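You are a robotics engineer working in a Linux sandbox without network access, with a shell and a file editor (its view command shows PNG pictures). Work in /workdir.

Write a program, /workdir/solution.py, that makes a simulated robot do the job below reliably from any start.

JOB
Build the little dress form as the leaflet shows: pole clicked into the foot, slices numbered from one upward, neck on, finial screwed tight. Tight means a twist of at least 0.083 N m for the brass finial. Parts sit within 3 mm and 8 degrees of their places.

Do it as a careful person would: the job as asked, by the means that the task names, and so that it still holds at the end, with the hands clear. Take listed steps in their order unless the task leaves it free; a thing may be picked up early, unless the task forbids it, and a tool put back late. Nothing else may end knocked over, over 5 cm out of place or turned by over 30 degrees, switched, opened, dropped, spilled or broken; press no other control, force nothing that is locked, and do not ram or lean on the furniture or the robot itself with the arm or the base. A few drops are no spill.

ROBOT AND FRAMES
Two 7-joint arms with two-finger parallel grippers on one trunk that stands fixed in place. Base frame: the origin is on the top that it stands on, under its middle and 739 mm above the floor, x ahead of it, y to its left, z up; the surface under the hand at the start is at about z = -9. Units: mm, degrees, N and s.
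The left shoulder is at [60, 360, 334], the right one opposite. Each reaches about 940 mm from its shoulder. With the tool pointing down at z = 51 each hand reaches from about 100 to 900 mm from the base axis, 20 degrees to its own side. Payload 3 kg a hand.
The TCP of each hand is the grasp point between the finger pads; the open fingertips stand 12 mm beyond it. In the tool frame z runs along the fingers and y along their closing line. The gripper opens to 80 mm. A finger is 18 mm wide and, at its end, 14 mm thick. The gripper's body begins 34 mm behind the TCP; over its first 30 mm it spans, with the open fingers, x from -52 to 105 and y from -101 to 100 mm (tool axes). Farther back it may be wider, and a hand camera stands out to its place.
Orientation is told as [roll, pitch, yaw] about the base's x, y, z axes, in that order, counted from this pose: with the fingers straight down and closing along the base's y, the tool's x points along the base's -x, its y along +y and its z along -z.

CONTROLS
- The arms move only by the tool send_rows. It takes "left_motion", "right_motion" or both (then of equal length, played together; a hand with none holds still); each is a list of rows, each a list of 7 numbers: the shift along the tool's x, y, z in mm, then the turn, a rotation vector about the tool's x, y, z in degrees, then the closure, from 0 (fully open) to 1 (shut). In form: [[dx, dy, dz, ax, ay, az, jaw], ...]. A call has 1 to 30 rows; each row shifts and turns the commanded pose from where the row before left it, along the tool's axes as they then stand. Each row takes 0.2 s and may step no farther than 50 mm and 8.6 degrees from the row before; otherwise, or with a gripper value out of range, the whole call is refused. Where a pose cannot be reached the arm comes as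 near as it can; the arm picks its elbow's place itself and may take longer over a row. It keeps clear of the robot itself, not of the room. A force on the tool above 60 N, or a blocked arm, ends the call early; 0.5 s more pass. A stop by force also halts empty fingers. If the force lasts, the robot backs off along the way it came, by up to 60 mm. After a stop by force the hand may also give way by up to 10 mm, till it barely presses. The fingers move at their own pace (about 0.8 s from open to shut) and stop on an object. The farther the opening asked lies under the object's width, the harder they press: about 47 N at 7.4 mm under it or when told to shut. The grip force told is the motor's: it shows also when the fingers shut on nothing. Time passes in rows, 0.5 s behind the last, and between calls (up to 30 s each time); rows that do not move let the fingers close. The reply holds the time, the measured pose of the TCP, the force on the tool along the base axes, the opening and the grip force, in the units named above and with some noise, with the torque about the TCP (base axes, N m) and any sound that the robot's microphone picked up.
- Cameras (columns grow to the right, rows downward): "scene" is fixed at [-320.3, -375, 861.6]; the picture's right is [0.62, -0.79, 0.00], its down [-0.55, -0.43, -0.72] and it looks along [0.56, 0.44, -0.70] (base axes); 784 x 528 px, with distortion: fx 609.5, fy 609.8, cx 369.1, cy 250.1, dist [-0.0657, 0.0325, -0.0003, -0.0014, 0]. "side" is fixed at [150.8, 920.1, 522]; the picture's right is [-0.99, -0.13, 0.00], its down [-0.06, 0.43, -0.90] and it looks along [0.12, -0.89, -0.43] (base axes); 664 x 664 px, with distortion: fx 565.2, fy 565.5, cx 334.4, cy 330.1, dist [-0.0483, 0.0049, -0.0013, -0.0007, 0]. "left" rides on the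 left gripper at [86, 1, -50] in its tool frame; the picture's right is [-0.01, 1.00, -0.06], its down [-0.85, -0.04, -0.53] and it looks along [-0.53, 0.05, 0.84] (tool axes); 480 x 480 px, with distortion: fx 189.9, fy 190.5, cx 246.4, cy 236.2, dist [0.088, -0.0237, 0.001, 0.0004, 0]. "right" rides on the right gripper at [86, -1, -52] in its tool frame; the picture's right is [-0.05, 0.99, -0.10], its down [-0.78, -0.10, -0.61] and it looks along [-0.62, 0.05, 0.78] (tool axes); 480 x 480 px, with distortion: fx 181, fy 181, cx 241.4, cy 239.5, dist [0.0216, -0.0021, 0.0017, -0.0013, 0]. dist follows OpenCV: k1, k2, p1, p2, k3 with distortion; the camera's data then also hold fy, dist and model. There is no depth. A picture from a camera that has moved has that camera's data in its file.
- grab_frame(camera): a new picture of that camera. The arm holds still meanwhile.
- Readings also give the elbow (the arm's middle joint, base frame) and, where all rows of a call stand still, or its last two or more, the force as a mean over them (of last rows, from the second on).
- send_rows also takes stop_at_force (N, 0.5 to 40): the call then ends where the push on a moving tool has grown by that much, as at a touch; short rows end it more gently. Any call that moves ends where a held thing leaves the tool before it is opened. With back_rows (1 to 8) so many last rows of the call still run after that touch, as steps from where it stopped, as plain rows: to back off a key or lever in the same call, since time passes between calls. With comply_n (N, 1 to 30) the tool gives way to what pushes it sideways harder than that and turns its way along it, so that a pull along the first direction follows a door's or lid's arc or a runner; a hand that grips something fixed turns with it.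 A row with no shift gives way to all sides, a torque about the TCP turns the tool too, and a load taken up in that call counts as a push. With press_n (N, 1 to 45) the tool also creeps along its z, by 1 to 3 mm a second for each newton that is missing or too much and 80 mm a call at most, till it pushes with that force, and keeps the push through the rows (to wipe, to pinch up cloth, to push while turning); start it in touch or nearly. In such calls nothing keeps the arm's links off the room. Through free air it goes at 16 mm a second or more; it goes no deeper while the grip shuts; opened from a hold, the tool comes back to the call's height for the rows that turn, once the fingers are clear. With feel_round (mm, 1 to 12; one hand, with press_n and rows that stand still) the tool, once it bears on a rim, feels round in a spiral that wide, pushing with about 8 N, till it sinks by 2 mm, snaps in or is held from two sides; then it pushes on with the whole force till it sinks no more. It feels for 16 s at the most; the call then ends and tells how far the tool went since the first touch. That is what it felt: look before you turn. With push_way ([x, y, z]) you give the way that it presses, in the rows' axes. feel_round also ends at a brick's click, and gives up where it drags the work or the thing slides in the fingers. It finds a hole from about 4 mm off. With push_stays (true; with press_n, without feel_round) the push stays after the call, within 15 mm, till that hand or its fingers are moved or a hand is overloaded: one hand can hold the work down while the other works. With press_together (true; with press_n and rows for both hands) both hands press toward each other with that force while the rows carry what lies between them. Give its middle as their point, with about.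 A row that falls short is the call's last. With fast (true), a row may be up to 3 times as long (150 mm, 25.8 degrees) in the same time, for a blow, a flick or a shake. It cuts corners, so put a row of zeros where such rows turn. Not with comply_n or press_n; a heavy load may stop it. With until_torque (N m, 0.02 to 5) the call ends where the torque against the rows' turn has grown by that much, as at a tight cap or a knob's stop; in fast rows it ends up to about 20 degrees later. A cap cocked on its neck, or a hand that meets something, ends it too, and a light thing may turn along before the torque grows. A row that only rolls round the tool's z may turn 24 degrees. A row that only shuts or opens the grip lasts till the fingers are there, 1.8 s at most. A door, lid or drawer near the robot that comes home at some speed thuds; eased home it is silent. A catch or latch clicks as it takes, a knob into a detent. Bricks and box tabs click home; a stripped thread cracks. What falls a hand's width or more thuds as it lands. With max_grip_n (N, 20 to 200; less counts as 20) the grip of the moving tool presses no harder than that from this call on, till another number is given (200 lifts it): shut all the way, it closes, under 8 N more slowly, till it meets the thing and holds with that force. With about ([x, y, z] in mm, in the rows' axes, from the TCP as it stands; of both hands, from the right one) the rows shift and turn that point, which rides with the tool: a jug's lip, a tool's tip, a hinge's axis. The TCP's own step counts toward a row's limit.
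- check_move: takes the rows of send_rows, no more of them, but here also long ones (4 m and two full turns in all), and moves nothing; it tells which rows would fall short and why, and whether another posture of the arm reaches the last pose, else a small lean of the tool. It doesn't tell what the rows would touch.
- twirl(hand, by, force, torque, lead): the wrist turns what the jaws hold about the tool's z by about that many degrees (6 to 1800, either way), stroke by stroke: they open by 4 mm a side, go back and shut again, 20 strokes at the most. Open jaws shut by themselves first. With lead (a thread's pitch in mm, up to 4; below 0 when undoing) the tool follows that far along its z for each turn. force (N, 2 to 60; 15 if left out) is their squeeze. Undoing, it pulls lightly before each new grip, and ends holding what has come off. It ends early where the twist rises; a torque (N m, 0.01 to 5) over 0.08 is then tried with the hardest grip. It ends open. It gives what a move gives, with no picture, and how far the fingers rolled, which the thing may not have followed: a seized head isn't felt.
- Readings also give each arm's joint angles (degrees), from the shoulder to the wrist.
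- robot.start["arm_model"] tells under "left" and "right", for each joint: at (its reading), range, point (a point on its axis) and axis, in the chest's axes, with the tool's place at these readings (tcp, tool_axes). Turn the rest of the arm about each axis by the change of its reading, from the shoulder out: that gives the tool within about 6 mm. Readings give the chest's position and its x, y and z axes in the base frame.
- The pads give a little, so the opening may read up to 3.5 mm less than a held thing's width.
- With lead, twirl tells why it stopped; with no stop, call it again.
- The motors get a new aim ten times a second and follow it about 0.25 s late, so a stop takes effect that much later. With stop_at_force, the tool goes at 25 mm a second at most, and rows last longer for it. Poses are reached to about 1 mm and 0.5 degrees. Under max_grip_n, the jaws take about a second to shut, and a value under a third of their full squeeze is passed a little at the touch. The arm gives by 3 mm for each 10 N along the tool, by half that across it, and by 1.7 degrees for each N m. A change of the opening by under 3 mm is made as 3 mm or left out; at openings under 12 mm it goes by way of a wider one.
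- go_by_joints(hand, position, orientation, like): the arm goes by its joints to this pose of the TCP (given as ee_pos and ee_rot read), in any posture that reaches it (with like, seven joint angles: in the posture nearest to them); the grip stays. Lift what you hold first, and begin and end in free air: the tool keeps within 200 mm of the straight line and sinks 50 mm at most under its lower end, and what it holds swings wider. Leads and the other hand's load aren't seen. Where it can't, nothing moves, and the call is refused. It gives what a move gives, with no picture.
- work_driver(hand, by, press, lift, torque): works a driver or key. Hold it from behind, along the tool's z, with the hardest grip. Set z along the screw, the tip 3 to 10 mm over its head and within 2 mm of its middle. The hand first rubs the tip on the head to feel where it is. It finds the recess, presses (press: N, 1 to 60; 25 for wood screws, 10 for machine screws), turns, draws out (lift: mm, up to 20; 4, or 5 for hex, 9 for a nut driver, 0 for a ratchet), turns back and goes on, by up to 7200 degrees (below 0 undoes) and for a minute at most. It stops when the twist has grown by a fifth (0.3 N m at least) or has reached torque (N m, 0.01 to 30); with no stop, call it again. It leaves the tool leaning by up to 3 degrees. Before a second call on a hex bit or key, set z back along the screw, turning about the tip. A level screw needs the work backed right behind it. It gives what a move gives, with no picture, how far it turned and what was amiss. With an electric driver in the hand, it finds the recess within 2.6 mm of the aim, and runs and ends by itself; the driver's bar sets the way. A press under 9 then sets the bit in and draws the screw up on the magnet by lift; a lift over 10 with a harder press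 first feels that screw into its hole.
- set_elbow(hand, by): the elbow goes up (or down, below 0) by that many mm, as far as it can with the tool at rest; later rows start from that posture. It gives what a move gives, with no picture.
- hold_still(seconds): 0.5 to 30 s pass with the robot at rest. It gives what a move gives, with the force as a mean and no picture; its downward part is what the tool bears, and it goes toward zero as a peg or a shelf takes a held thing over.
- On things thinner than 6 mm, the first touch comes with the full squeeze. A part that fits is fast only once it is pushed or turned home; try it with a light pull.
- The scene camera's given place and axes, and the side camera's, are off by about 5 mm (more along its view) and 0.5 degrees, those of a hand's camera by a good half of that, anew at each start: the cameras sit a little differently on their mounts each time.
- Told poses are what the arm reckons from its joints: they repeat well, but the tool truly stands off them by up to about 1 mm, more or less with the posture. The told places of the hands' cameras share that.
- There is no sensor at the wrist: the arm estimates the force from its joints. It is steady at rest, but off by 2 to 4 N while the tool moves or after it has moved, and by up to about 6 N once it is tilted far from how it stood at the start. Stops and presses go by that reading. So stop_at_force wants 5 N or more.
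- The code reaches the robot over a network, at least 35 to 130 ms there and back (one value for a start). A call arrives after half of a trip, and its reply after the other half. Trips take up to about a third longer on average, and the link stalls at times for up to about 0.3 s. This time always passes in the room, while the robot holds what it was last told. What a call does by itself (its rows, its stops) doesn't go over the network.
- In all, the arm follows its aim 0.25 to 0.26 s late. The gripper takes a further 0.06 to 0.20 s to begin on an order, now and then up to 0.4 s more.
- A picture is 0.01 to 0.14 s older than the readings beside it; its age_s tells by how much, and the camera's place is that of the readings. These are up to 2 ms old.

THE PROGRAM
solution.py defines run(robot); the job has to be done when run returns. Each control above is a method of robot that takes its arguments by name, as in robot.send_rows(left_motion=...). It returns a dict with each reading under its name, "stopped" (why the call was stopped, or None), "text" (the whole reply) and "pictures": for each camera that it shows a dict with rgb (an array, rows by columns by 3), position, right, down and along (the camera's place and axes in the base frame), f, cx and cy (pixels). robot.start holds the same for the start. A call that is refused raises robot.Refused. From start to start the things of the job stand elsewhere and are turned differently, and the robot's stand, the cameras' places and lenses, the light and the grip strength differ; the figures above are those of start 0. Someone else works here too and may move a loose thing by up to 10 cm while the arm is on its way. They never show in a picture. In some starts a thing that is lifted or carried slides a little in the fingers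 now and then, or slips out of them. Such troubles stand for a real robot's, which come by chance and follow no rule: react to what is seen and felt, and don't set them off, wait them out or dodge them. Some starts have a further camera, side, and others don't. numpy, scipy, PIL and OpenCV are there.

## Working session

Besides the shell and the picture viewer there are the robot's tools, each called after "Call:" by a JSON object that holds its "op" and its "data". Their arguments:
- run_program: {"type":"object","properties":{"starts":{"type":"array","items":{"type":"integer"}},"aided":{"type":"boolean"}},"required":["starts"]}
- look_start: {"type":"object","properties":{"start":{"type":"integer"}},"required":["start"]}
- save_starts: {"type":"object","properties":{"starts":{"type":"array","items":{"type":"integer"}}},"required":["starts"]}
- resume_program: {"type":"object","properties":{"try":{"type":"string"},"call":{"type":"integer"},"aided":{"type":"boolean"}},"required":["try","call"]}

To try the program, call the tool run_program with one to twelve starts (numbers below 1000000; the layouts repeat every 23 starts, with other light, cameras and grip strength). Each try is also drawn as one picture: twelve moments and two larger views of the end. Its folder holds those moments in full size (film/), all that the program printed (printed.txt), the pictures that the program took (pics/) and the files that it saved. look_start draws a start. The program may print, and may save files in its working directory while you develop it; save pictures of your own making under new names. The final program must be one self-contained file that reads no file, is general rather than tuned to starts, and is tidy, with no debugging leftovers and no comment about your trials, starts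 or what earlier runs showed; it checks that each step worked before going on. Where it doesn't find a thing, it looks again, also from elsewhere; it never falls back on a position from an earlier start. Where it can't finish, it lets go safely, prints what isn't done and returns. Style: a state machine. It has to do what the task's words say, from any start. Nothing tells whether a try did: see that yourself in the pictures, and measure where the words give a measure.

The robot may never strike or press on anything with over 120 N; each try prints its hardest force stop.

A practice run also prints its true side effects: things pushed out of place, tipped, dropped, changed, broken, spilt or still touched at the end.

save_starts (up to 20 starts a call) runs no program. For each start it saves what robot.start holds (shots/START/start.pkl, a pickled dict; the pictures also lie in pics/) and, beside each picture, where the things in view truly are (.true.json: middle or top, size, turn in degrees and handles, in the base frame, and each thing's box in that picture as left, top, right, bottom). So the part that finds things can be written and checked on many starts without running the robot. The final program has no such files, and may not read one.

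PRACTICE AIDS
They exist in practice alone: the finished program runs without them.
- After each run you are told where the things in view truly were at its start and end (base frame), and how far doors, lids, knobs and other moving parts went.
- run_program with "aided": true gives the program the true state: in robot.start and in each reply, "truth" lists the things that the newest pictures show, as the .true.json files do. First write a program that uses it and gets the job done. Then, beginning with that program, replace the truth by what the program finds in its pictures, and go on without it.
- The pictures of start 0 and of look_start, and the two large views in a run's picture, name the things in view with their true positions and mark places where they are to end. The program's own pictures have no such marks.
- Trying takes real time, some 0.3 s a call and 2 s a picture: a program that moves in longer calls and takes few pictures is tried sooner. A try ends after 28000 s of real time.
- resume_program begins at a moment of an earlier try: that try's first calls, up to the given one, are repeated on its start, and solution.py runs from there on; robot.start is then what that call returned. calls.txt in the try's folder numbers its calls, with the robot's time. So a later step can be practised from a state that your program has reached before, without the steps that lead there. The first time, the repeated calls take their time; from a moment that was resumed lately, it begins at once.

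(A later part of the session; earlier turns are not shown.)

```bash
cd /workdir && cat src/55_grips.py
```

```text
# ---------------------------------------------------------------- choosing grips

class Hold(Enum):
    SIDES = auto()  # across the part
    SNUG = auto()   # across it, with the fingers barely open because there is little room beside it
    LOW = auto()    # across a slice's bottom edge, which needs room under it
    WALL = auto()   # with one fingertip's corner in a slice's hole and the other on its end


def taper(name):
    """By how much a slice narrows toward its top, at each side."""
    return SEAMS[name - 1][1] - SEAMS[name][1] if name in SLICES else 0


def cross_grips(name, low):
    if name in SLICES:
        height, skews, shifts = (2.7, span(10, 10), span(21, 3)) if low else (7.5, span(30, 10), span(12, 12))
        ways = [((shift, 0, height), side + skew, abs(skew) / 2 + abs(shift) / 3)
                for side, skew, shift in product((0, 180), skews, shifts)]
    elif name == "pole":
        ways = [((0, 0, 136 - lower), turn, turn % 180 / 15 + lower / 9) for turn in range(0, 360, 90) for lower in range(0, 97, 12)]
    else:
        ways = [((0, 0, 7.5), turn, 0) for turn in range(0, 360, 15)]
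    for (point, turn, cost), pitch in product(ways, span(162, 9)):
        pads = tool_pose(point, (0, 0, turn)) @ pose(angles=(0, pitch, 0))
        cost += np.interp(pitch, [-162, -135, -60, 0, 60, 153, 162], [140, 90, 24, 0, 10, 70, 100])
        yield pads, 2 * np.abs((SHAPES[name].outline - point) @ pads[:3, 1]).max(), cost


def wall_grips(name):
    roll = 12 if SEAMS[name][0] < SEAMS[name - 1][0] else 7
    width = (SHAPES[name].outline[:, 0].max() - HOLE[0]) / np.cos(np.radians(roll))
    for end, side, pitch in product((0, 180), (90, -90), (18, 27, 36, 45, -18, -27, -36, -45)):
        rim = pose(angles=(0, 0, end)) @ pose((HOLE[0], 0, SLICE_HEIGHT), (0, roll, 0))
        corner = tool_pose((width / 2, 0, -2.5), (0, 0, side)) @ pose((-3.2 / np.tan(np.radians(2 * pitch)), 0, 0), (0, pitch, 0))
        yield rim @ corner @ pose((9 * np.sign(pitch), 0, -6)), width, abs(pitch - 27) / 9


@cache
def grips(name, hold):
    """Ways to hold a part: the pads' poses in its frame, its widths between them, and how awkward each way is."""
    ways = wall_grips(name) if hold is Hold.WALL else cross_grips(name, hold is Hold.LOW)
    return [np.array(column) for column in zip(*ways)]


def finger_dip(room, tools, opening, rim=3.0):
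    """How far the fingers at each tool pose would come below a hair's breadth over the floor."""
    fingers = np.vstack([finger_balls(opening), finger_balls(opening - 14)])
    middles = apply_each(tools, fingers[:, :3])
    return (room.floor(middles, rim) + 1.3 + fingers[:, 3] - middles[..., 2]).max(1).clip(min=0)


def reaches_under(body, tools):
    """Whether at each tool pose both fingertips come lower than a slice's underside, near its middle."""
    tips = body.local(apply_each(tools, corners(span(9, 3), [-body.breadth / 2, body.breadth / 2], [12])))
    return ((tips[..., 2] < -2) & (np.abs(tips[..., 0]) < 13)).reshape(len(tools), -1, 2).any(1).all(1)


def way_out(tool):
    """The tool's poses from a grip up to free air."""
    lifted = moved(tool, (0, 0, 32))
    return [tool, lifted, lifted @ pose((0, 0, -30))]


class Grip(NamedTuple):
    arm: Arm
    hold: Hold
    pads: np.ndarray  # in the part's frame
    opening: float
    q: np.ndarray  # the posture in free air over the part

    def tool(self, body):
        tool = body.T @ self.pads @ PAD
        return moved(tool, (0, 0, finger_dip(self.arm.room, tool[None], self.opening)[0]))


def mount_ways(arm, form, held):
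    """For each way round that a held part fits the form: the tool's poses to look from, at the entry, and at depth."""
    entry = SOCKET if held.name == "pole" else TIP
    depth = 3 if held.name == "finial" else min(26 + held.T[2, 3] - tilt_of(held.T) / 4,
                                                 (entry - SEATS[held.name] - 1) * form.scale)
    aside = held.shape.outline[:, 0].max() + 24
    ways = []
    for turn in range(0, 360, 30 if held.name == "finial" else 180):
        tool = form.T @ pose((0, 0, entry * form.scale), (0, 0, turn)) @ inv(held.T)
        back = tool[:3, :3] @ arm.eye.mount[:3, 3] * [-1, -1, 0]
        ways.append([moved(tool, aside * back / norm(back) + [0, 0, 14]), tool, moved(tool, (0, 0, -depth))])
    return ways


def strain(gaps, costs):
    """What it costs to take ways with these clearances."""
    return np.where(gaps > 3, costs + np.maximum(8 - gaps, 0) / 2, np.inf)


def mount_costs(arm, form, loads, opening):
    """How awkward it is to put a part on the form, for each way that the hand may hold it."""
    fitting = [can_mount(held) for held in loads]
    if not any(fitting):
        return np.inf
    ways = np.array([mount_ways(arm, form, held) for held in loads])
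    _, gaps, costs = arm.postures(ways.reshape(-1, 3, 4, 4), opening=opening, other_q=arm.other.park_q)
    return np.where(fitting, strain(gaps, costs).reshape(len(loads), -1).min(1), np.inf)


def by_wall(held):
    return held.name in SLICES and abs(held.T[1, 0]) > 0.85


def can_mount(held):
    """A slice's hole must be free, and the finial has to be turned, so it must lie along the tool."""
    return not by_wall(held) and held.T[2, 2] < -np.cos(np.radians(4 if held.name == "finial" else 75))


def choose_grip(arms, room, body, hold, shunned=()):
    """The handiest grip on a part, if possible one with which it can go straight onto the form; None if there is none."""
    pads, widths, costs = grips(body.name, hold)
    skip = [body.name] if hold is Hold.WALL else []
    pads = pads.copy()
    pads[:, :3, 3] *= body.scale
    widths = widths * body.scale
    openings = widths.round(1) + 5 if hold in (Hold.WALL, Hold.SNUG) else np.minimum(np.ceil(widths / 4 + 3) * 4, 80)
    tools = body.T @ pads @ PAD
    slants = np.degrees(np.arccos(-tools[:, 2, 2].clip(-1, 1)))
    costs = costs + slants / 12 + sum(8 * (np.abs(pads - grip.pads)[:, :3, :3].max((1, 2)) < 0.3) for grip in shunned)
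    if hold is Hold.WALL:
        costs += 3 * (room.floor(tools[:, :3, 3]) < body.T[2, 3] - 3)  # an end that overhangs may tip away
    usable = (slants < 50) & (np.abs(tools[:, 2, 1]) < 0.4) & (widths < 74)
    batches = []
    for opening in np.unique(openings[usable]):
        which = np.flatnonzero(usable & (openings == opening))
        dips = finger_dip(room, tools[which], opening, rim=5.5 if hold is Hold.LOW else 3)
        tools[which, 2, 3] += dips
        costs[which] += dips ** 2 / 3
        deep = reaches_under(body, tools[which]) if hold is Hold.LOW else dips < (1 if skip else 6.5)
        for arm in arms:
            clear = which[deep & (arm.hand_gaps(tools[which], opening, skip) > 3)]
            clear = clear[np.argsort(costs[clear])]
            batches += [(costs[clear[k]] + arm.reluctance(body), arm, opening, clear[k:k + 16]) for k in range(0, len(clear), 16)]
    best, least = None, np.inf
    for bound, arm, opening, which in sorted(batches, key=lambda batch: batch[0]):
        if bound > least - 2:
            break
        q, gaps, swivels = arm.postures([way_out(tool) for tool in tools[which]], opening=opening, skip=skip,
                                        other_q=arm.other.park_q)
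        totals = arm.reluctance(body) + costs[which] + strain(gaps, swivels)
        fair = totals < least
        if fair.any():
            loads = [body.at(inv(tool) @ body.T) for tool in tools[which[fair]]]
            totals[fair] += np.minimum(mount_costs(arm, room.things["form"], loads, opening), 20)
            k = totals.argmin()
            if totals[k] < least:
                best, least = Grip(arm, hold, pads[which[k]], opening, q[k, -1]), totals[k]
    return best


def cheapest(arm, ways, costs, opening):
    """Of ways that are each worth a cost, the best that an arm can take: its cost, its number and its last posture."""
    order, best = np.argsort(costs), (np.inf, None, None)
    order = order[arm.hand_gaps(np.array(ways)[order, 0], opening) > 3]
    for which in np.split(order, range(24, len(order), 24)):
        if not len(which) or costs[which[0]] > best[0] - 2:
            break
        q, gaps, swivels = arm.postures([ways[k] for k in which], opening=opening)
        totals = np.take(costs, which) + strain(gaps, swivels)
        if totals.min() < best[0]:
            best = totals.min(), which[totals.argmin()], q[totals.argmin(), -1]
    return best


def resting_places(arm, room, ledge):
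    """Poses with room around them for the hand's load, each with a cost. On a ledge, half of a slice overhangs the board."""
    if arm.held.name == "pole":
        return [(room.things["holder"].T @ pose(4 * UP, (0, 0, turn)), 0) for turn in (0, 180)]
    if ledge:
        depth, length = BOARD[:2] * room.scale - 5
        places = [pose(spot) for spot in corners([depth, -depth], span(length - 30, 30), [0])]
        places += [pose(spot, (0, 0, 90)) for spot in corners(span(depth - 25, 20), [length, -length], [0])]
    else:
        places = [pose(spot) for spot in corners(span(80, 40), span(270, 45), [0])]
    places = room.board @ places
    spots = places[:, :3, 3]
    space = np.min([body.gap(spots + 8 * UP) for body in room.things.values()], 0)
    cramp = np.maximum(130 - room.gaps(spots[:, None] + 140 * UP, np.zeros(1)), 0)
    cramp += 3 * np.maximum(75 - space, 0) + norm(spots - arm.T[:3, 3], axis=1) / 5 + 1000 * (space < 48)
    handy = (k for k in np.argsort(cramp)
             if choose_grip((arm, arm.other), room, arm.held.at(places[k]), Hold.LOW if ledge else Hold.SIDES))
    return [(places[k] @ pose(angles=(0, 0, turn)), cramp[k] / 10)
            for k in islice(handy, 8) for turn in range(0, 360, 180 if ledge else 45)]


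def choose_rest(arm, room, ledge):
    """Where the hand can lay its load down as upright as may be: the tool's pose, and a posture over it.

    A part that is held the wrong way up is let go on its edge, leaning so that it topples onto its underside.
    Failing that, it is laid down as it hangs under the hand.
    """
    held, opening = arm.held, arm.release
    slant = np.degrees(np.arccos(-held.T[2, 2].clip(-1, 1)))
    leans = [lean for lean in (0, 15, 28, 38, 48, 60, 70) if lean <= slant] + [slant] * int(slant > 70)
    tools, costs = [], []
    for (place, cost), lean in product(resting_places(arm, room, ledge), leans[:1] if held.name == "pole" else leans):
        axis = np.cross(UP, (place @ inv(held.T))[:3, 2])
        body = held.at(place.copy())
        body.T[:3, :3] = Rotation.from_rotvec(lean * axis / max(norm(axis), 1e-9), degrees=True).as_matrix() @ place[:3, :3]
        tool = moved(body.T, (place[2, 3] - body.outline[:, 2].min()) * UP) @ inv(held.T)
        for drop in (0, 8, 16, 26, 38, 52, 70) if tilt_of(tool) > 40 else (0,):
            tools.append(moved(tool, drop * UP))
            costs.append(cost + lean / 2 + 50 * (lean > 70) + drop / 2 + np.degrees(norm(between(arm.T, tool)[3:])) / 60)
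    tools = [moved(tool, dip * UP) for tool, dip in zip(tools, finger_dip(room, np.array(tools), opening))]
    _, k, q = cheapest(arm, [way_out(tool) for tool in tools], costs, opening)
    if k is None and ledge:
        return choose_rest(arm, room, False)
    if k is None:
        raise Trouble(f"no place to lay {title(held.name)} down")
    return tools[k], q


def title(name):
    return f"slice {name}" if name in SLICES else f"the {name}"
```

```bash
cd /workdir && cat src/60_job.py
```

```text
# ---------------------------------------------------------------- the job

class State(Enum):
    SURVEY = auto()    # look the bench over and find everything on it
    FETCH = auto()     # take up the next part
    SET_DOWN = auto()  # lay it on a free spot, so that it can be taken better
    LINE_UP = auto()   # bring it over the form
    LOWER = auto()     # put it into the foot, over the pole or onto the stud
    REGRIP = auto()    # take a new hold of the pole or the finial where it stands on the form
    CLICK = auto()     # push the pole home
    SCREW = auto()     # run the finial down its thread by one stroke
    TIGHTEN = auto()   # twist it on, and feel whether it is tight
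    INSPECT = auto()   # let go, and see that the part sits in its place
    RECOVER = auto()   # get the hand free after a step went wrong
    LEAVE = auto()     # let go and take the hands away
    DONE = auto()


FASTENING = {"pole": State.CLICK, "finial": State.SCREW}

# Slices that narrow upward by so many mm a side squeeze out of a hard grip on their sides, or even out of a light one.
TAPERED, STEEP = 2.5, 6.0

# Where the left hand looks from, as position and roll, pitch and yaw; the right hand mirrors it.
OUTLOOKS = np.array([(400, 300, 250, 0, 0, 60), (340, 60, 240, 0, 20, 0), (380, 300, 240, 0, -20, -90),
                     (380, 40, 230, 0, 35, -90), (340, 140, 250, 0, 15, -180)], float)


class Builder:
    """The state machine. Each state's method does its step, checks it, and names the next state."""

    PATIENCE = 8  # setbacks with one part
    TIGHT = 0.083  # N m
    DOUBT, CROSSTALK = 0.03, 0.06  # how far a feel of the twist may be off, in N m and in N m for each N of sideways push

    def __init__(self, robot):
        self.link = Link(robot)
        self.arms = [Arm(side, self.link) for side in ("left", "right")]
        self.room = Room([arm.chain.shoulder for arm in self.arms])
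        for arm, other in zip(self.arms, self.arms[::-1]):
            arm.room, arm.other = self.room, other
        self.count = self.surveys = 0
        self.setbacks = self.slips = 0  # with the present part
        self.twists = []       # the least twist that the finial can have had, stroke by stroke
        self.tried = []        # the grips used on the present part
        self.fastened = set()  # the parts that were felt to be fast
        self.way = None        # the tool's poses from over the form down onto it
        self.axis = DOWN       # the finial's pose in the tool's frame while it is turned

    @property
    def part(self):
        return ORDER[self.count]

    @property
    def form(self):
        return self.room.things["form"]

    @property
    def slippery(self):
        """Whether the present part, lying face up, has to be taken by its bottom edge."""
        return taper(self.part) > (TAPERED if self.slips else STEEP)

    def run(self, state=State.SURVEY):
        while state is not State.DONE:
            try:
                if self.setbacks > self.PATIENCE and state is not State.RECOVER:
                    state = State.LEAVE
                state = getattr(self, state.name.lower())()
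            except (Trouble, self.link.robot.Refused, ArithmeticError, LookupError, ValueError, cv2.error) as trouble:
                print(f"{state.name}: {trouble}")
                self.setbacks += 1
                state = {State.LEAVE: State.DONE, State.RECOVER: State.LEAVE}.get(state, State.RECOVER)
        left = ORDER[self.count:]
        print("Not done: " + ", ".join(map(title, left)) if left else "The dress form is built.")

    def next_part(self):
        self.count, self.tried = self.count + 1, []
        self.setbacks = self.slips = 0
        self.form.shape = form_shape(self.count)
        return State.FETCH if self.count < len(ORDER) else State.LEAVE

    def tour(self):
        """Pictures of the bench from both hands, from somewhat other places each time."""
        chance, views = np.random.default_rng(self.surveys), []
        for arm in (self.arm, self.arm.other):
            arm.other.stow()
            if not arm.held:
                arm.set_jaws(80)
            for outlook in OUTLOOKS + bool(self.surveys) * chance.uniform(-1, 1, OUTLOOKS.shape) * [50, 50, 10, 0, 5, 20]:
                outlook = outlook * [1, arm.outward, 1, 1, 1, arm.outward]
                T = tool_pose(outlook[:3] + 30 * UP * bool(self.count), outlook[3:])
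                q, gaps, _ = arm.postures([[T]])
                if gaps[0] > 10:
                    arm.travel(T, q[0, 0])
                    views.append(arm.look(arm.held))
        self.surveys += 1
        return views

    def survey(self):
        if not self.surveys:
            for arm in self.arms:
                arm.rise(max(0, 380 - arm.aim[2, 3]))
        views = self.tour()
        take_stock(views, self.room, self.count)
        if self.arm.held:
            self.room.things.pop(self.part, None)
            return State.LINE_UP
        if self.part in self.room.things:
            return State.FETCH
        height = find_mounted(self.part, best_views(views, self.form.world(SEATS[self.part] * UP), 5), self.form)
        if height < 12 and self.part in FASTENING.keys() - self.fastened:
            return State.REGRIP
        if height < 3:
            return self.next_part()
        perched = None if self.part in FASTENING else find_perched(self.part, views, self.room)
        if perched is None:
            raise Trouble(f"{title(self.part)} is neither in its place nor to be seen elsewhere")
        self.room.things[self.part] = perched
        return State.FETCH

    def fetch(self):
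        body = self.room.things.get(self.part)
        if body is None:
            return State.SURVEY
        holds = [Hold.LOW, Hold.WALL] * (self.slippery and body.upright) + [Hold.SIDES, Hold.SNUG]
        holds += [Hold.WALL] * (body.name in SLICES)
        grip = next(filter(None, (choose_grip(self.arms, self.room, body, hold, self.tried) for hold in holds)), None)
        if grip is None:
            raise Trouble(f"no hand can get at {title(body.name)}")
        self.arm = arm = grip.arm
        arm.other.stow()
        arm.set_jaws(grip.opening)
        arm.travel(way_out(grip.tool(body))[-1], grip.q)
        if not recognise(body, arm.look(), self.room.others(body.name), spread(2, 0.3, 0.5, 3)):
            raise Trouble(f"{title(body.name)} is not where it was")
        down, lifted, free = way_out(grip.tool(body))
        arm.slide(lifted)
        touch = 1.5 * (grip.hold is Hold.WALL)
        if arm.slide(moved(down, -touch * UP), 5, stop_at_force=7) and arm.T[2, 3] > down[2, 3] + 2.5:
            self.tried.append(grip)
            raise Trouble(f"the fingers met something on the way to {title(body.name)}")
        gentle = taper(body.name) * body.T[2, 2] > TAPERED and grip.hold in (Hold.SIDES, Hold.SNUG)
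        if not arm.clasp(min(body.breadth, grip.opening - 4) - 11, arm.LIGHT if gentle else arm.HARD):
            raise Trouble(f"the fingers missed {title(body.name)}")
        self.tried.append(grip)
        arm.held = body.at(inv(arm.T) @ body.T)
        if arm.slide(lifted, 10) or arm.slide(free) or not arm.gripping:
            self.slips += 1
            raise Trouble(f"{title(body.name)} did not come up")
        del self.room.things[body.name]
        self.check_load()
        return State.LINE_UP

    def check_load(self):
        """Sees how the part lies in the fingers, and gives the view."""
        view = self.arm.look()
        held = study_load(self.arm.held, view) if self.arm.gripping else None
        if held is None:
            raise Trouble(f"{title(self.part)} is not in the fingers as it should be")
        self.arm.held = held
        return view

    def line_up(self):
        arm = self.arm
        arm.other.stow()
        ways = mount_ways(arm, self.form, arm.held)
        q, gaps, costs = arm.postures(ways, opening=arm.release)
        costs = strain(gaps, costs) + np.abs(q[:, 0] - arm.q).max(1) / 100
        if np.isinf(costs.min()) or not can_mount(arm.held):
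            return State.SET_DOWN
        k = costs.argmin()
        arm.travel(ways[k][0], q[k, 0])
        view = self.check_load()
        if not study_form(self.form, self.count, view, [arm.held.at(view.tool @ arm.held.T), *self.room.others("form")]):
            self.setbacks += 1
            return State.SURVEY
        self.way = mount_ways(arm, self.form, arm.held)[k]
        if arm.slide(moved(self.way[1], 12 * UP)):
            raise Trouble(f"{title(self.part)} did not get over the form")
        return State.LOWER

    def lower(self):
        """Where the part comes down on a rim, it is lifted a little and tried at spots round about."""
        arm, (_, entry, deep), depth = self.arm, self.way, -1
        rim, inside, beyond = {"pole": (0, 14, 3), "finial": (0, 1, 3)}.get(self.part, (TIP - SHOULDER, 20, 0))
        self.link.sounds = ""
        ring = apply(pose(angles=(0, 0, 30 * self.setbacks)), disc(0.8 + 0.6 * (self.setbacks % 2), 0, 5))
        for shift in np.vstack([np.zeros((2, 3)), ring]):
            arm.slide_exactly(moved(entry, shift + (3 - depth) * UP))
            arm.slide(moved(deep, shift - beyond * UP), 3, stop_at_force=7)
            depth = entry[2, 3] - arm.T[2, 3]
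            if DEBUG: print("   lowered %.1f" % depth, shift[:2], "off", (arm.T @ arm.held.T - entry @ arm.held.T)[:2, 3])
            if not arm.gripping or depth < rim - 4:
                break
            if depth > inside:
                self.axis = arm.held.T
                awry = self.part == "pole" and (tilt_of(arm.T) > 12 or not 135 < arm.held.T[2, 3] / arm.held.scale < 150)
                return State.REGRIP if awry else FASTENING.get(self.part, State.INSPECT)
            arm.rise(3)
        raise Trouble(f"{title(self.part)} did not go onto the form")

    def regrip(self):
        arm, name = self.arm, self.part
        point = self.form.world((SHOULDER + (14.5 if name == "finial" else -15)) * UP)
        if arm.held:
            arm.let_go()
            arm.slide(arm.aim @ pose(-30 * UP))
        if norm(arm.T[:3, 3] - point) < 20 and tilt_of(arm.T) < 6:
            arm.roll(-arm.roll_room(-1), 20)
        else:
            ways = [[tool_pose(point + rise * UP, (0, 0, yaw)) for rise in (0, 50)] for yaw in range(0, 360, 30)]
            arm.other.stow()
            _, k, q = cheapest(arm, ways, np.zeros(len(ways)), 44)
            if k is None:
                self.arm = arm.other
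                raise Trouble(f"no room for the {arm.side} hand over the form")
            arm.set_jaws(44)
            arm.travel(ways[k][1], q)
        tool = tool_pose(point, (0, 0, yaw_of(arm.aim @ DOWN)))
        if arm.slide(tool, 5, stop_at_force=7):
            raise Trouble(f"the fingers met something on the way to {title(name)}")
        if not arm.clasp(0, 30 if name == "finial" and len(self.twists) < 20 else arm.HARD):
            raise Trouble(f"the fingers missed {title(name)}")
        self.axis = DOWN
        return FASTENING[name]

    def click(self):
        arm, rest = self.arm, self.arm.aim
        arm.held = None
        while "snap" not in self.link.sounds and arm.aim[2, 3] > rest[2, 3] - 35:
            missing = 54 - arm.reading("wrist_force")[2]
            if missing < 3 or arm.rise(-min(6, missing / 4), 2):
                break
        pushed = arm.reading("wrist_force")[2]
        arm.slide(moved(rest, (arm.T[2, 3] - rest[2, 3]) * UP), 5)
        if "snap" not in self.link.sounds and pushed < 48:
            raise Trouble("the pole did not click")
        self.fastened.add("pole")
        return State.INSPECT

    def screw(self):
        arm = self.arm
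        arm.held = None
        arm.rise(-2)
        arm.roll(arm.roll_room(1) - 10, 8, self.axis, until_torque=0.2)
        return State.TIGHTEN

    def tighten(self):
        """The twist on the finial is the torque that goes when the fingers open. It has to be felt twice."""
        arm = self.arm
        arm.rise(arm.T[2, 3] - arm.aim[2, 3])
        arm.roll(8, 2, self.axis)
        force, torque = arm.reading("wrist_force"), arm.reading("wrist_torque")
        arm.set_jaws(arm.width + 12)
        doubt = self.DOUBT + self.CROSSTALK * norm((force - arm.reading("wrist_force"))[:2])
        self.twists.append((torque - arm.reading("wrist_torque"))[2] - doubt)
        if DEBUG: print("   twist %.2f/%.2f" % (self.twists[-1] + doubt, doubt), arm.reading("wrist_force"), arm.T[:3, 3], arm.q[6])
        if sum(twist > self.TIGHT for twist in self.twists[-4:]) > 1:
            print(f"The finial has taken a twist of at least {sorted(self.twists[-4:])[-2]:.2f} N m.")
            self.fastened.add("finial")
            return State.INSPECT
        if not len(self.twists) % 25:
            self.setbacks += 3
            raise Trouble("the finial does not get tight")
        arm.rise(6)
        return State.REGRIP

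    def inspect(self):
        arm, form = self.arm, self.form
        arm.let_go()
        arm.rise(form.world((TIP + (50 if self.part == "finial" else 34)) * UP)[2] - arm.aim[2, 3])
        if find_mounted(self.part, [arm.look()], form) > 3:
            raise Trouble(f"{title(self.part)} is not to be seen in its place")
        return self.next_part()

    def set_down(self):
        arm = self.arm
        tool, q = choose_rest(arm, self.room, self.slippery and arm.held.T[2, 2] < 0)
        down, lifted, free = way_out(tool)
        arm.travel(free, q)
        arm.slide(lifted, 5, stop_at_force=7) or arm.slide(down, 5, stop_at_force=7)
        body = arm.held.at(down @ arm.held.T)
        arm.let_go()
        arm.slide(moved(lifted, max(0, arm.T[2, 3] - down[2, 3]) * UP))
        arm.slide(free)
        self.setbacks += 1
        return self.refind(body.at(pose([*body.T[:2, 3], self.room.board[2, 3]], (0, 0, yaw_of(body.T)))))

    def refind(self, body):
        """Looks whether a part lies about where the hand left it."""
        view = self.arm.look()
        if body.name in SLICES:
            body.T = read_marks(view, [body.name], body.T, body.scale, 30, span(60, 5))[body.name][1]
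            settle(body, [view], self.room)
        if not recognise(body, view, self.room.others(body.name), spread(3, 0.3, 0.5, 5)):
            return State.SURVEY
        self.room.things[body.name] = body
        return State.FETCH

    def recover(self):
        arm = self.arm
        self.link.call("hold_still", seconds=1)
        if arm.held and arm.gripping:
            self.room.things.pop(self.part, None)
            arm.withdraw(45)
            return State.LINE_UP if self.setbacks % 3 else State.SET_DOWN
        arm.let_go()
        arm.withdraw(40)
        arm.set_jaws(70)
        body = self.room.things.get(self.part)
        return self.refind(body.at(body.T)) if body else State.SURVEY

    def leave(self):
        arm = self.arm
        if arm.held and arm.gripping:
            try:
                self.set_down()
            except Trouble:
                arm.rise(self.room.board[2, 3] - arm.held.at(arm.T @ arm.held.T).outline[:, 2].min(), 5, stop_at_force=6)
        arm.let_go()
        arm.withdraw(40)
        arm.stow()
        arm.other.stow()
        return State.DONE


def run(robot):
    Builder(robot).run()
```

```bash
cd /workdir && cat src/00_head.py src/50_room.py; cat dev/vt.py
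```

```text
"""Builds the little dress form: foot, pole, eight slices, neck and finial."""
from enum import Enum, auto
from functools import cache, cached_property
from itertools import islice, product
from typing import NamedTuple

import cv2
import numpy as np
from numpy.linalg import inv, norm
from scipy.optimize import linear_sum_assignment
from scipy.sparse.csgraph import dijkstra
from scipy.spatial import ConvexHull
from scipy.spatial.distance import cdist
from scipy.spatial.transform import Rotation


# ---------------------------------------------------------------- the room and the ways through it

class Trouble(Exception):
    """A step did not go as it should."""


def block(name, xs, ys, zs, T=np.eye(4)):
    return Body(name, Shape([Solid(corners(xs, ys, zs))]), T)


class Room:
    """What is known of everything that the arms have to keep clear of."""

    GIVE = 3.0  # surfaces count as this much lower, so that fingertips may come down close to them

    def __init__(self, shoulders):
        self.things = {}
        self.table, self.board, self.scale = 0.0, None, 1.0
        self.plates = [(shoulder + [-30, 0, -333], (132, 98)) for shoulder in shoulders]
        post = Shape([Solid(disc(55, -20, 16), disc(52, 64, 16)), Solid(corners([-115, 66], [-28, 28], [86, 101]), disc(32, 64, 16)),
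                      Solid(disc(20, 100, 16), disc(20, 700, 16) - [150, 0, 0])])
        base = Shape([Solid(disc(104, -333, 32), disc(104, -185, 32), disc(75, -155, 32))])
        self.stand = [Body("stand", post, np.eye(4))] + [Body("stand", base, pose(shoulder)) for shoulder in shoulders] + [
            block("plate", [-a, a], [-b, b], [-20, -self.GIVE], pose(top)) for top, (a, b) in self.plates]
        self.around = [block("bench", [100, 800], [-700, 700], [-20, 195]),
                       Body("bench", Shape([Solid(corners([500, 800], [-700, 700], [195]),
                                                  corners([550, 800], [-700, 700], [275]))]), np.eye(4)),
                       block("wall", [-800, 800], [-900, -490], [-20, 1200]),
                       block("shelf", [330, 900], [-900, 900], [790, 1200])]

    def furnish(self, board, scale):
        """Sets the table, the walls and the shelf by the work board. Its x points away from the robot."""
        self.board, self.scale, self.table = board, scale, board[2, 3] - BOARD[2] * scale
        depth, length = BOARD[:2] * scale
        self.around = [block("table", [-900, 900], [-1200, 1200], [-200, -BOARD[2] * scale - self.GIVE], board),
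                       block("board", [-depth, depth], [-length, length], [-20, -self.GIVE], board),
                       block("wall", [-900, 900], [-1200, -635], [-20, 1200], board),
                       block("wall", [350, 900], [-1200, 1200], [-20, 1200], board),
                       block("shelf", [20, 900], [-1200, 1200], [795, 1200], board)]

    def others(self, name):
        return [body for other, body in self.things.items() if other != name]

    def over_board(self, points, rim):
        return (np.abs(apply(inv(self.board), points)[..., :2]) < BOARD[:2] * self.scale + rim).all(-1)

    def near_board(self, points, rim):
        return points[self.over_board(points, rim)]

    def floor(self, points, rim=3.0):
        """The height of the table, board or plate under each point, their rims taken so much farther out."""
        heights = np.full(points.shape[:-1], self.table)
        heights[self.over_board(points, rim)] = self.board[2, 3]
        for top, size in self.plates:
            heights[(np.abs(points - top)[..., :2] < np.add(size, rim)).all(-1)] = top[2]
        return heights

    def gaps(self, middles, radii, skip=()):
        """The least gap between each set of balls and the room."""
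        bodies = self.stand + self.around + [body for name, body in self.things.items() if name not in skip]
        return np.min([body.gap(middles, radii).min(-1) for body in bodies], 0)


class Arm:
    """One arm: its readings, its moves, and the planning of them."""

    MARGIN = 16.0
    LIGHT, HARD = 20, 200  # limits of the squeeze, in N
    SWIVELS = (0, 20, -20, 40, -40, 60, -60)

    def __init__(self, side, link):
        self.side, self.link = side, link
        self.outward = 1 if side == "left" else -1
        start = link.readings
        chest = pose(start["chest position"])
        chest[:3, :3] = np.transpose(start["chest axes"])
        self.chain = Chain(start["arm_model"][side], chest)
        self.eye = Eye(start["pictures"][side], self.T)
        self.palm = palm_balls(self.eye.mount[:3, 3])
        self.aim, self.opening = self.T, 80.0
        self.held = None  # the body in the fingers, with its pose in the tool's frame
        self.room = self.other = None
        self.refused = []  # postures to which the robot has found no way
        self.park = tool_pose((480, 350 * self.outward, 450))
        self.park_q = self.chain.solve([self.park])[0][0]

    def reading(self, name):
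        return np.array(self.link.readings[f"{self.side}_{name}"], float)

    @property
    def T(self):
        return tool_pose(self.reading("ee_pos"), self.reading("ee_rot"))

    @property
    def q(self):
        return self.reading("joint angles")

    @property
    def width(self):
        return float(self.reading("width"))

    @property
    def gripping(self):
        return self.width > 6 and self.reading("finger_force") > 5

    @property
    def release(self):
        """The opening at which the fingers are clear of what they grip."""
        return min(80, self.width + (6 if self.held and by_wall(self.held) else 14))

    @property
    def stowed(self):
        return np.abs(self.q - self.park_q).max() < 10

    # planning

    def reluctance(self, body):
        """What it costs to use this arm rather than the other one."""
        return 1.5 * self.stowed + (body.T[1, 3] * self.outward < 0)

    def hand(self, opening=None):
        """Balls that cover the hand as it is, with its load, or else bare at a given opening."""
        groups = [finger_balls(self.width if opening is None else opening), self.palm]
        if self.held and opening is None:
            core = row_of(*self.held.world(np.outer([6, self.held.shape.height - 6], UP)), 12)
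            groups.append(balls((self.held.outline, 0), (core, 5)))
        return np.vstack(groups)

    def hand_gaps(self, tools, opening, skip=()):
        """The least gap between the bare hand and the room, for each tool pose."""
        hand = self.hand(opening)
        return self.room.gaps(apply_each(tools, hand[:, :3]), hand[:, 3], skip)

    def clearance(self, q, opening=None, skip=(), other_q=None):
        """The least gap between this arm and anything else, itself included, for each posture."""
        middles, radii, links = self.chain.cover(q, self.hand(opening))
        moving = links >= 2
        gaps = self.room.gaps(middles[:, moving], (radii + 8 * (links < 6))[moving], skip)
        other_q = self.other.q if other_q is None else other_q
        theirs, sizes, _ = self.other.chain.cover(other_q[None], HAND_ROUGH)
        apart = cdist(middles.reshape(-1, 3), theirs[0]).reshape(len(q), len(radii), -1) - radii[:, None] - sizes
        far, near = links >= 5, links <= 1
        own = norm(middles[:, far, None] - middles[:, None, near], axis=-1) - radii[far, None] - radii[near]
        return np.min([gaps, apart.min((1, 2)) - ROBOT_GAP, own.min((1, 2)) - ROBOT_GAP], 0)

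    def postures(self, paths, **options):
        """For each path of tool poses: the best posture at each pose, its least clearance, and the cost of the swivel."""
        paths = np.asarray(paths)
        best = np.zeros((*paths.shape[:2], 7)), np.full(len(paths), -99.0), np.zeros(len(paths))
        merit = np.full(len(paths), -99.0)
        for swivel in self.SWIVELS:
            cost = abs(swivel) / 8
            todo = np.flatnonzero(merit < self.MARGIN + 4 - cost)
            if not len(todo):
                break
            q, spare = self.chain.solve(paths[todo].reshape(-1, 4, 4), swivel)
            q, spare = q.reshape(len(todo), -1, 7), spare.reshape(len(todo), -1).min(1)
            good = (spare > 1.5) & (np.abs(np.diff(q, axis=1)) < 100).all((1, 2))
            for refused in self.refused:
                good &= (np.abs(q - refused)[..., 1:6].max(2) > 10).all(1)
            if good.any():
                todo, q, spare = todo[good], q[good], spare[good]
                gaps = self.clearance(q.reshape(-1, 7), **options).reshape(len(todo), -1).min(1)
                worth = np.minimum(gaps, self.MARGIN + 4) - cost - np.maximum(8 - spare, 0)
                better = worth > merit[todo]
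                merit[todo[better]] = worth[better]
                for store, values in zip(best, (q, gaps, np.full(len(todo), cost))):
                    store[todo[better]] = values[better]
        return best

    def roll_room(self, way):
        """By how many degrees the tool can roll where it stands, clockwise (way 1) or back (way -1)."""
        chain, turns = self.chain, np.arange(10, 300, 10)
        q = self.q + np.outer(way * turns, np.eye(7)[6]) * np.sign(chain.axes[6] @ chain.tool[:3, 2])
        free = (np.minimum(q - chain.low, chain.high - q)[:, 6] > 20) & (self.clearance(q, 50, ["form"]) > 5)
        return 10 * np.append(free, False).argmin()

    def stations(self, ends, breadth):
        """Clear postures over and around two end postures; a greater breadth gives more, and more varied ones."""
        chance, poses = np.random.default_rng(breadth), []
        for T in self.chain.forward(ends):
            inward, yaw = np.array([340 - T[0, 3], -T[1, 3], 0]), yaw_of(T @ DOWN)
            for rise, share in product((0, 50, 110, 180, 260), (0, 0.3, 0.65)):
                if rise or share:
                    poses.append(moved(T if rise < 100 else tool_pose(T[:3, 3], (0, 0, yaw)), share * inward + [0, 0, rise]))
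            for _ in range(40 * breadth):
                shift = chance.normal(0, 60, 3) + chance.random() * inward + [0, 0, chance.uniform(0, 260)]
                poses.append(tool_pose(T[:3, 3] + shift, (0, 0, yaw + chance.normal(0, 40))))
                poses.append(moved(T, chance.normal(0, 35, 3) + [0, 0, 30]))
        q, gaps, _ = self.postures(np.array([T for T in poses if T[2, 3] < 480])[:, None])
        return q[gaps > self.MARGIN, 0]

    def route(self, goal, barred, breadth=0):
        """Postures that lead from here to a goal posture with straight joint moves between them."""
        ends = np.array([self.q, goal])
        nodes = np.vstack([ends, self.stations(ends, breadth)])
        slack = np.minimum(self.clearance(nodes) - 3, self.MARGIN)
        costs = 25 + norm((nodes[:, None] - nodes) * [1, 1, 0.5, 1, 0.3, 0.3, 0.3], axis=-1)
        for a, b in barred:
            costs[np.ix_(np.abs(nodes - a).max(1) < 6, np.abs(nodes - b).max(1) < 6)] = np.inf
        checked = set()
        while len(checked) < 400:
            lengths, before = dijkstra(costs, indices=0, return_predecessors=True)
            if np.isinf(lengths[1]):
                break
            path = [1]
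            while path[0]:
                path.insert(0, before[path[0]])
            hops = set(zip(path, path[1:])) - checked
            if not hops:
                return nodes[path[1:]]
            for a, b in hops:
                share = np.linspace(0, 1, int(costs[a, b] / 2.5))
                least = np.minimum(slack[a] + 25 * share, slack[b] + 25 * (1 - share)).clip(max=self.MARGIN - 3)
                if (self.clearance(nodes[a] + share[:, None] * (nodes[b] - nodes[a])) < least).any():
                    costs[a, b] = np.inf
                checked.add((a, b))
        if breadth < 2:
            return self.route(goal, barred, breadth + 1)
        raise Trouble(f"no clear way for the {self.side} arm")

    # moving

    def travel(self, T, q=None):
        """Goes through free air to a tool pose."""
        if q is None:
            q, gaps, _ = self.postures([[T]])
            if gaps[0] < 3:
                raise Trouble(f"no room for the {self.side} arm")
            q = q[0, 0]
        barred = []
        while len(barred) < 8:
            way = self.route(q, barred)
            for node, goal in zip(way, [*self.chain.forward(way)[:-1], T]):
                angles = Rotation.from_matrix((goal @ DOWN)[:3, :3]).as_euler("xyz", degrees=True)
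                try:
                    reply = self.link.call("go_by_joints", hand=self.side, position=goal[:3, 3].tolist(),
                                           orientation=angles.tolist(), like=node.tolist())
                except self.link.robot.Refused:
                    barred.append((self.q, node))
                    break
                self.aim = self.T if reply["stopped"] else goal
                if reply["stopped"]:
                    raise Trouble(f"the {self.side} arm was stopped on its way: {reply['stopped']}")
            else:
                return
        self.refused.append(q)
        raise Trouble(f"the {self.side} arm was refused its way")

    def rows(self, rows, **options):
        """Sends rows of shift and turn at the present opening, and tells whether they were stopped or fell short."""
        jaw = 1 - self.opening / 80
        for first in range(0, len(rows), 30):
            motion = [[*map(float, row), jaw] for row in rows[first:first + 30]]
            reply = self.link.call("send_rows", **{f"{self.side}_motion": motion}, **options)
            if reply["stopped"] or "out of reach" in reply["text"]:
                self.aim = self.T
                return True
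            for row in motion:
                self.aim = self.aim @ nudge(np.r_[row[:3], np.radians(row[3:6])])
        return False

    def slide(self, T, step=20.0, **options):
        """Goes straight to a tool pose, and tells whether it was stopped on the way."""
        shift, turn = np.split(between(self.aim, T), 2)
        count = int(max(norm(shift) / step, np.degrees(norm(turn)) / 6)) + 1
        turned = Rotation.from_rotvec(np.arange(count)[:, None] * turn / count)
        return self.rows(np.c_[turned.inv().apply(shift / count), np.tile(np.degrees(turn) / count, (count, 1))], **options)

    def rise(self, height, step=20.0, **options):
        return self.slide(moved(self.aim, (0, 0, height)), step, **options)

    def withdraw(self, height):
        """Goes up, unless the hand is over everything already."""
        if self.aim[2, 3] < 260:
            self.rise(height)

    def slide_exactly(self, T):
        """Goes straight to a tool pose, and tries again while the readings put the tool or its load beside it."""
        point = self.held.T if self.held else np.eye(4)
        self.slide(T)
        for _ in range(2):
            if flat_gap(self.T @ point, T @ point) > 0.6:
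                self.rise(3)
                self.slide(T)

    def roll(self, angle, step, axis=DOWN, **options):
        """Turns clockwise about the z of a pose in the tool's frame, and tells whether that was stopped."""
        shift, turn = np.split(between(np.eye(4), axis @ pose(angles=(0, 0, -np.sign(angle) * step)) @ inv(axis)), 2)
        return self.rows([np.r_[shift, np.degrees(turn)]] * int(abs(angle) / step), **options)

    def stow(self):
        if not self.stowed:
            self.travel(self.park, self.park_q)

    def set_jaws(self, opening, squeeze=HARD):
        self.opening = float(np.clip(opening, 0, 80))
        self.rows(np.zeros((3, 6)), max_grip_n=squeeze)

    def clasp(self, opening, squeeze):
        """Shuts the fingers lightly, and harder only once they have met something. Tells whether they have."""
        self.set_jaws(opening, self.LIGHT)
        if self.gripping and squeeze > self.LIGHT:
            self.set_jaws(opening, squeeze)
        return self.gripping

    def let_go(self):
        if self.gripping:
            self.set_jaws(self.release)
        self.held = None

    def look(self, load=None):
        return View(self.link.robot.grab_frame(camera=self.side)["pictures"][self.side], self.eye, self.width, load)


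class Link:
    """The robot, with its newest readings and the sounds that it has heard."""

    def __init__(self, robot):
        self.robot, self.readings, self.sounds = robot, dict(robot.start), ""

    def call(self, control, **arguments):
        reply = getattr(self.robot, control)(**arguments)
        self.readings.update(reply)
        self.sounds += str(reply.get("heard", ""))
        return reply


import sys; sys.path.insert(0,'/workdir/dev')
from sol import *
import sol, pickle, time
from data import load, key, surveys
def eyes_of(st): return {s:Eye(st['pictures'][s],tool_pose(st[s+'_ee_pos'],st[s+'_ee_rot'])) for s in ('left','right')}
def views_of(d,eyes=None):
    eyes=eyes or eyes_of(d['start'])
    return [View(p,eyes[s],v.get('opening',80)) for v in d['views'] for s,p in v['pictures'].items()]
def true_bodies(T):
    sc=T['board']['size'][0]/656 if 'board' in T else T['pole']['size'][2]/167.2
    B={}
    for k,t in T.items():
        if k not in SHAPES or k in ('board','leaflet'): continue
        z=t['foot_top_z'][0] if t['tilt']<1 else t['centre'][2]-SHAPES[k].height*sc/2
        B[k]=Body(k,SHAPES[k],pose([*t['centre'][:2],z],(0,0,t['yaw'])),sc)
    B['holder']=Body('holder',SHAPES['holder'],moved(B['pole'].T,(0,0,-4)),sc)
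    return B
def draw(view,bodies,centre=None,half=60,size=300,others=(),dots=True):
    c=view.project(np.array(centre,float))[0] if centre is not None else np.array([240,240.])
    k=size/(2*half); M=np.array([[k,0,size/2-k*c[0]],[0,k,size/2-k*c[1]]])
    im=cv2.warpAffine(view.image.astype('u1'),M,(size,size),flags=cv2.INTER_CUBIC)
    for b in bodies if dots else []:
        e=Edges(view,b,[*bodies,*others])
        if not len(e): continue
        pts,px,n,_=e.geometry(view,b); off,tr=e.match(view,px,n,2)
        for p,o,t in zip(px@M[:,:2].T+M[:,2],off,tr):
            cv2.circle(im,tuple((p*8).astype(int)),6,(0,255,0) if abs(o)<.8 and t>.3 else (255,0,0),-1,cv2.LINE_AA,3)
    return im
def near(view,b,size=300,**kw):
    c=b.world(np.array([0,0,b.shape.height/2])); r=norm(b.shape.points-[0,0,b.shape.height/2],axis=1).max()
    half=1.25*r*view.focal[0]/max(30,(c-view.place)@view.T[:3,2])
    return draw(view,[b],c,half,size,**kw)
def save(ims,cols,name='a'):
    ims=list(ims)+[ims[0]*0]*(-len(ims)%cols)
    cv2.imwrite(f'/workdir/pics/{name}.png',np.vstack([np.hstack(ims[i:i+cols]) for i in range(0,len(ims),cols)])[...,::-1])
def label(im,t):
    cv2.putText(im,str(t),(3,14),0,.45,(255,255,0),1,cv2.LINE_AA); return im
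def close(run='014_start35'):
    d=pickle.load(open(f'/workdir/runs/{run}/close.pkl','rb')); V=views_of(d); B=true_bodies(d['T'])
    return d,V,B
def near_views(V,b,n=3):
    c=b.world(np.array([[0,0,b.shape.height*(.9 if b.name=='pole' else .5)]]))
    return sorted([v for v in V if v.shows(c)[0] and np.abs(v.project(c)[0]-240).max()<190],key=lambda v:norm(v.place-c))[:n]
def stock(V,verbose=False):
    room=Room([np.array([60,360,334.]),np.array([60,-360,334.])])
    board=find_board(V); room.furnish(board.T,board.scale)
    foot=room.things['foot']=find_foot(V,room)
    T=board.T@pose(HOLDER_ON_BOARD*board.scale,(0,0,90))
    room.things['holder']=Body('holder',SHAPES['holder'],T,board.scale)
    room.things['pole']=Body('pole',SHAPES['pole'],moved(T,(0,0,4)),board.scale)
    room.things['leaflet']=find_leaflet(V,room)
    room.things.update(find_parts(V,room,[*SLICES,'neck','finial']))
    bs=[board]+[b for k,b in room.things.items() if k!='leaflet']
    q=fit(bs,V,[LOOSE if tilt_of(b.T)>.5 else LEVEL for b in bs],calibrate=True,reaches=(3,3,2,2,1.5))
    room.furnish(board.T,board.scale)
    return room,{b.name:x for b,x in zip(bs,q)}
def report(s,room,q,T):
    bad=[];E=[]
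    for k in [*SLICES,'neck','finial','foot','pole','leaflet']:
        b=room.things.get(k); t=T[k]
        if b is None: bad.append(f'{k} MISSING'); continue
        c=b.world(np.array([96.5,0,0] if k=='leaflet' else [0,0,b.shape.height/2])); e=c-t['centre']; dy=wrap(yaw_of(b.T)-t['yaw']-90*(k=='leaflet'),180)*(k!='finial')
        if k=='leaflet': e[2]=0
        E.append(e[2])
        if norm(e[:2])>(1.3 if k!='leaflet' else 5) or abs(e[2])>2.5 or abs(dy)>2.5 or abs(tilt_of(b.T)-t['tilt'])>2.5: bad.append(f"{k} {e.round(1)} yaw {dy:.1f} tilt {tilt_of(b.T):.0f}/{t['tilt']}")
    print(s,'dz %.1f'%np.median(E),'q',np.array([q.get(k,0) for k in [*SLICES,'neck','finial','foot','pole']]),bad)
exec(open('/workdir/dev/aid.py').read())
class Fake:
    def __init__(s,st): s.start=st
def layout_room(s):
    import json,glob
    st=pickle.load(open(f'/workdir/shots/{s}/start.pkl','rb')); T={}
    for f in glob.glob(f'/workdir/shots/{s}/pics/*.true.json'):
        for t in json.load(open(f))['things']: T[key_(t['name'])]=t
    for k in surveys():
        if k%23==s: d=load(k); T=d['T']; st=d['start']
    link,room,L,R=make_arms(Fake(st)); true_room(room,T)
    for a in (L,R): link.readings[a.side+'_joint angles']=a.park_q
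    return link,room,L,R,T
def why(arm,q,opening):
    m,r,l=arm.chain.cover(q,arm.hand(opening)); mv=l>=2; out=[]
    for b in arm.room.stand+arm.room.around+list(arm.room.things.values()):
        g=b.gap(m[:,mv],(r+8*(l<6))[mv]); i=np.unravel_index(g.argmin(),g.shape); out.append((round(g.min()),b.name,int(l[mv][i[1]]),m[:,mv][i].round().tolist()))
    th,sz,tl=arm.other.chain.cover(arm.other.park_q[None],HAND_ROUGH)
    ap=cdist(m.reshape(-1,3),th[0]).reshape(len(q),len(r),-1)-r[:,None]-sz; i=np.unravel_index(ap.argmin(),ap.shape); out.append((round(ap.min()-10),'other',int(l[i[1]]),int(tl[i[2]])))
    far,near=l>=5,l<=1; own=norm(m[:,far,None]-m[:,None,near],axis=-1)-r[far,None]-r[near]; out.append((round(own.min()-10),'own'))
    return sorted(out,key=lambda x:x[0])[:2]
def unpack(r):
    r=dict(r); r['pictures']={k:{**p,'rgb':cv2.imdecode(p['rgb'],1)} for k,p in r.get('pictures',{}).items()}
    return r
def read_log(run):
    """list of pictures: dict(state, part, view, snap (state at its start), after (next state's snap), truth, call)"""
    import glob
    f=open(glob.glob(f'/workdir/runs/{run}/log.pkl')[0],'rb'); out=[]; rd={}; n=0; pend=[]
    while True:
        try: name,kw,r=pickle.load(f)
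        except Exception: break
        if name=='start': st=unpack(r); rd.update(r); continue
        if name=='state':
            for p in pend: p['after']=r
            pend=[]; state,snap=kw,r; continue
        n+=1
        if isinstance(r,str): continue
        if name!='grab_frame': rd.update(r); continue
        side=kw['camera']; out.append(dict(state=state,part=ORDER[min(snap['count'],10)],snap=snap,after=snap,raw=r,side=side,width=rd[side+'_width'],call=n,start=st,k=len(pend),truth={key_(t['name']):t for t in r.get('truth',[])})); pend.append(out[-1])
    return out
def view_of(p,eye=None):
    if eye is None:
        eye=eyes_of(p['start'])[p['side']]; i=p['side']=='right'; eye.error=p['after']['eyes'][i].copy(); eye.cast=p['after']['casts'][i]
    return View(unpack(p['raw'])['pictures'][p['side']],eye,p['width'])
def thing_of(snap,k):
    T,sc=snap['things'][k]; return Body(k,form_shape(snap['count']) if k=='form' else SHAPES[k],T.copy(),sc)
def held_of(snap): return Body(snap['held'][0],SHAPES[snap['held'][0]],snap['held'][1].copy(),snap['scale'])
def hs(b):
    H=DOWN@b.T; return np.r_[H[:3,3],Rotation.from_matrix(H[:3,:3]).as_euler('xyz',degrees=True)].round(1)
exec(open('/workdir/dev/calls.py').read())
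def tours(run):
    """list of surveys: list of picture records"""
    P=[p for p in read_log(run) if p['state']=='survey']; out=[]
    for p in P:
        if p['k']==0: out.append([])
        out[-1].append(p)
    return out
def tour_views(S,after=False):
    eyes=eyes_of(S[0]['start']); sn=S[0]['after' if after else 'snap']
    for i,s in enumerate(('left','right')): eyes[s].error=sn['eyes'][i].copy(); eyes[s].cast=sn['casts'][i]
    T={}
    for p in S: T.update(p['truth'])
    return [view_of(p,eyes[p['side']]) for p in S],T
def new_room(): return Room([np.array([60,360,334.]),np.array([60,-360,334.])])
exec(open('/workdir/dev/state.py').read())
```

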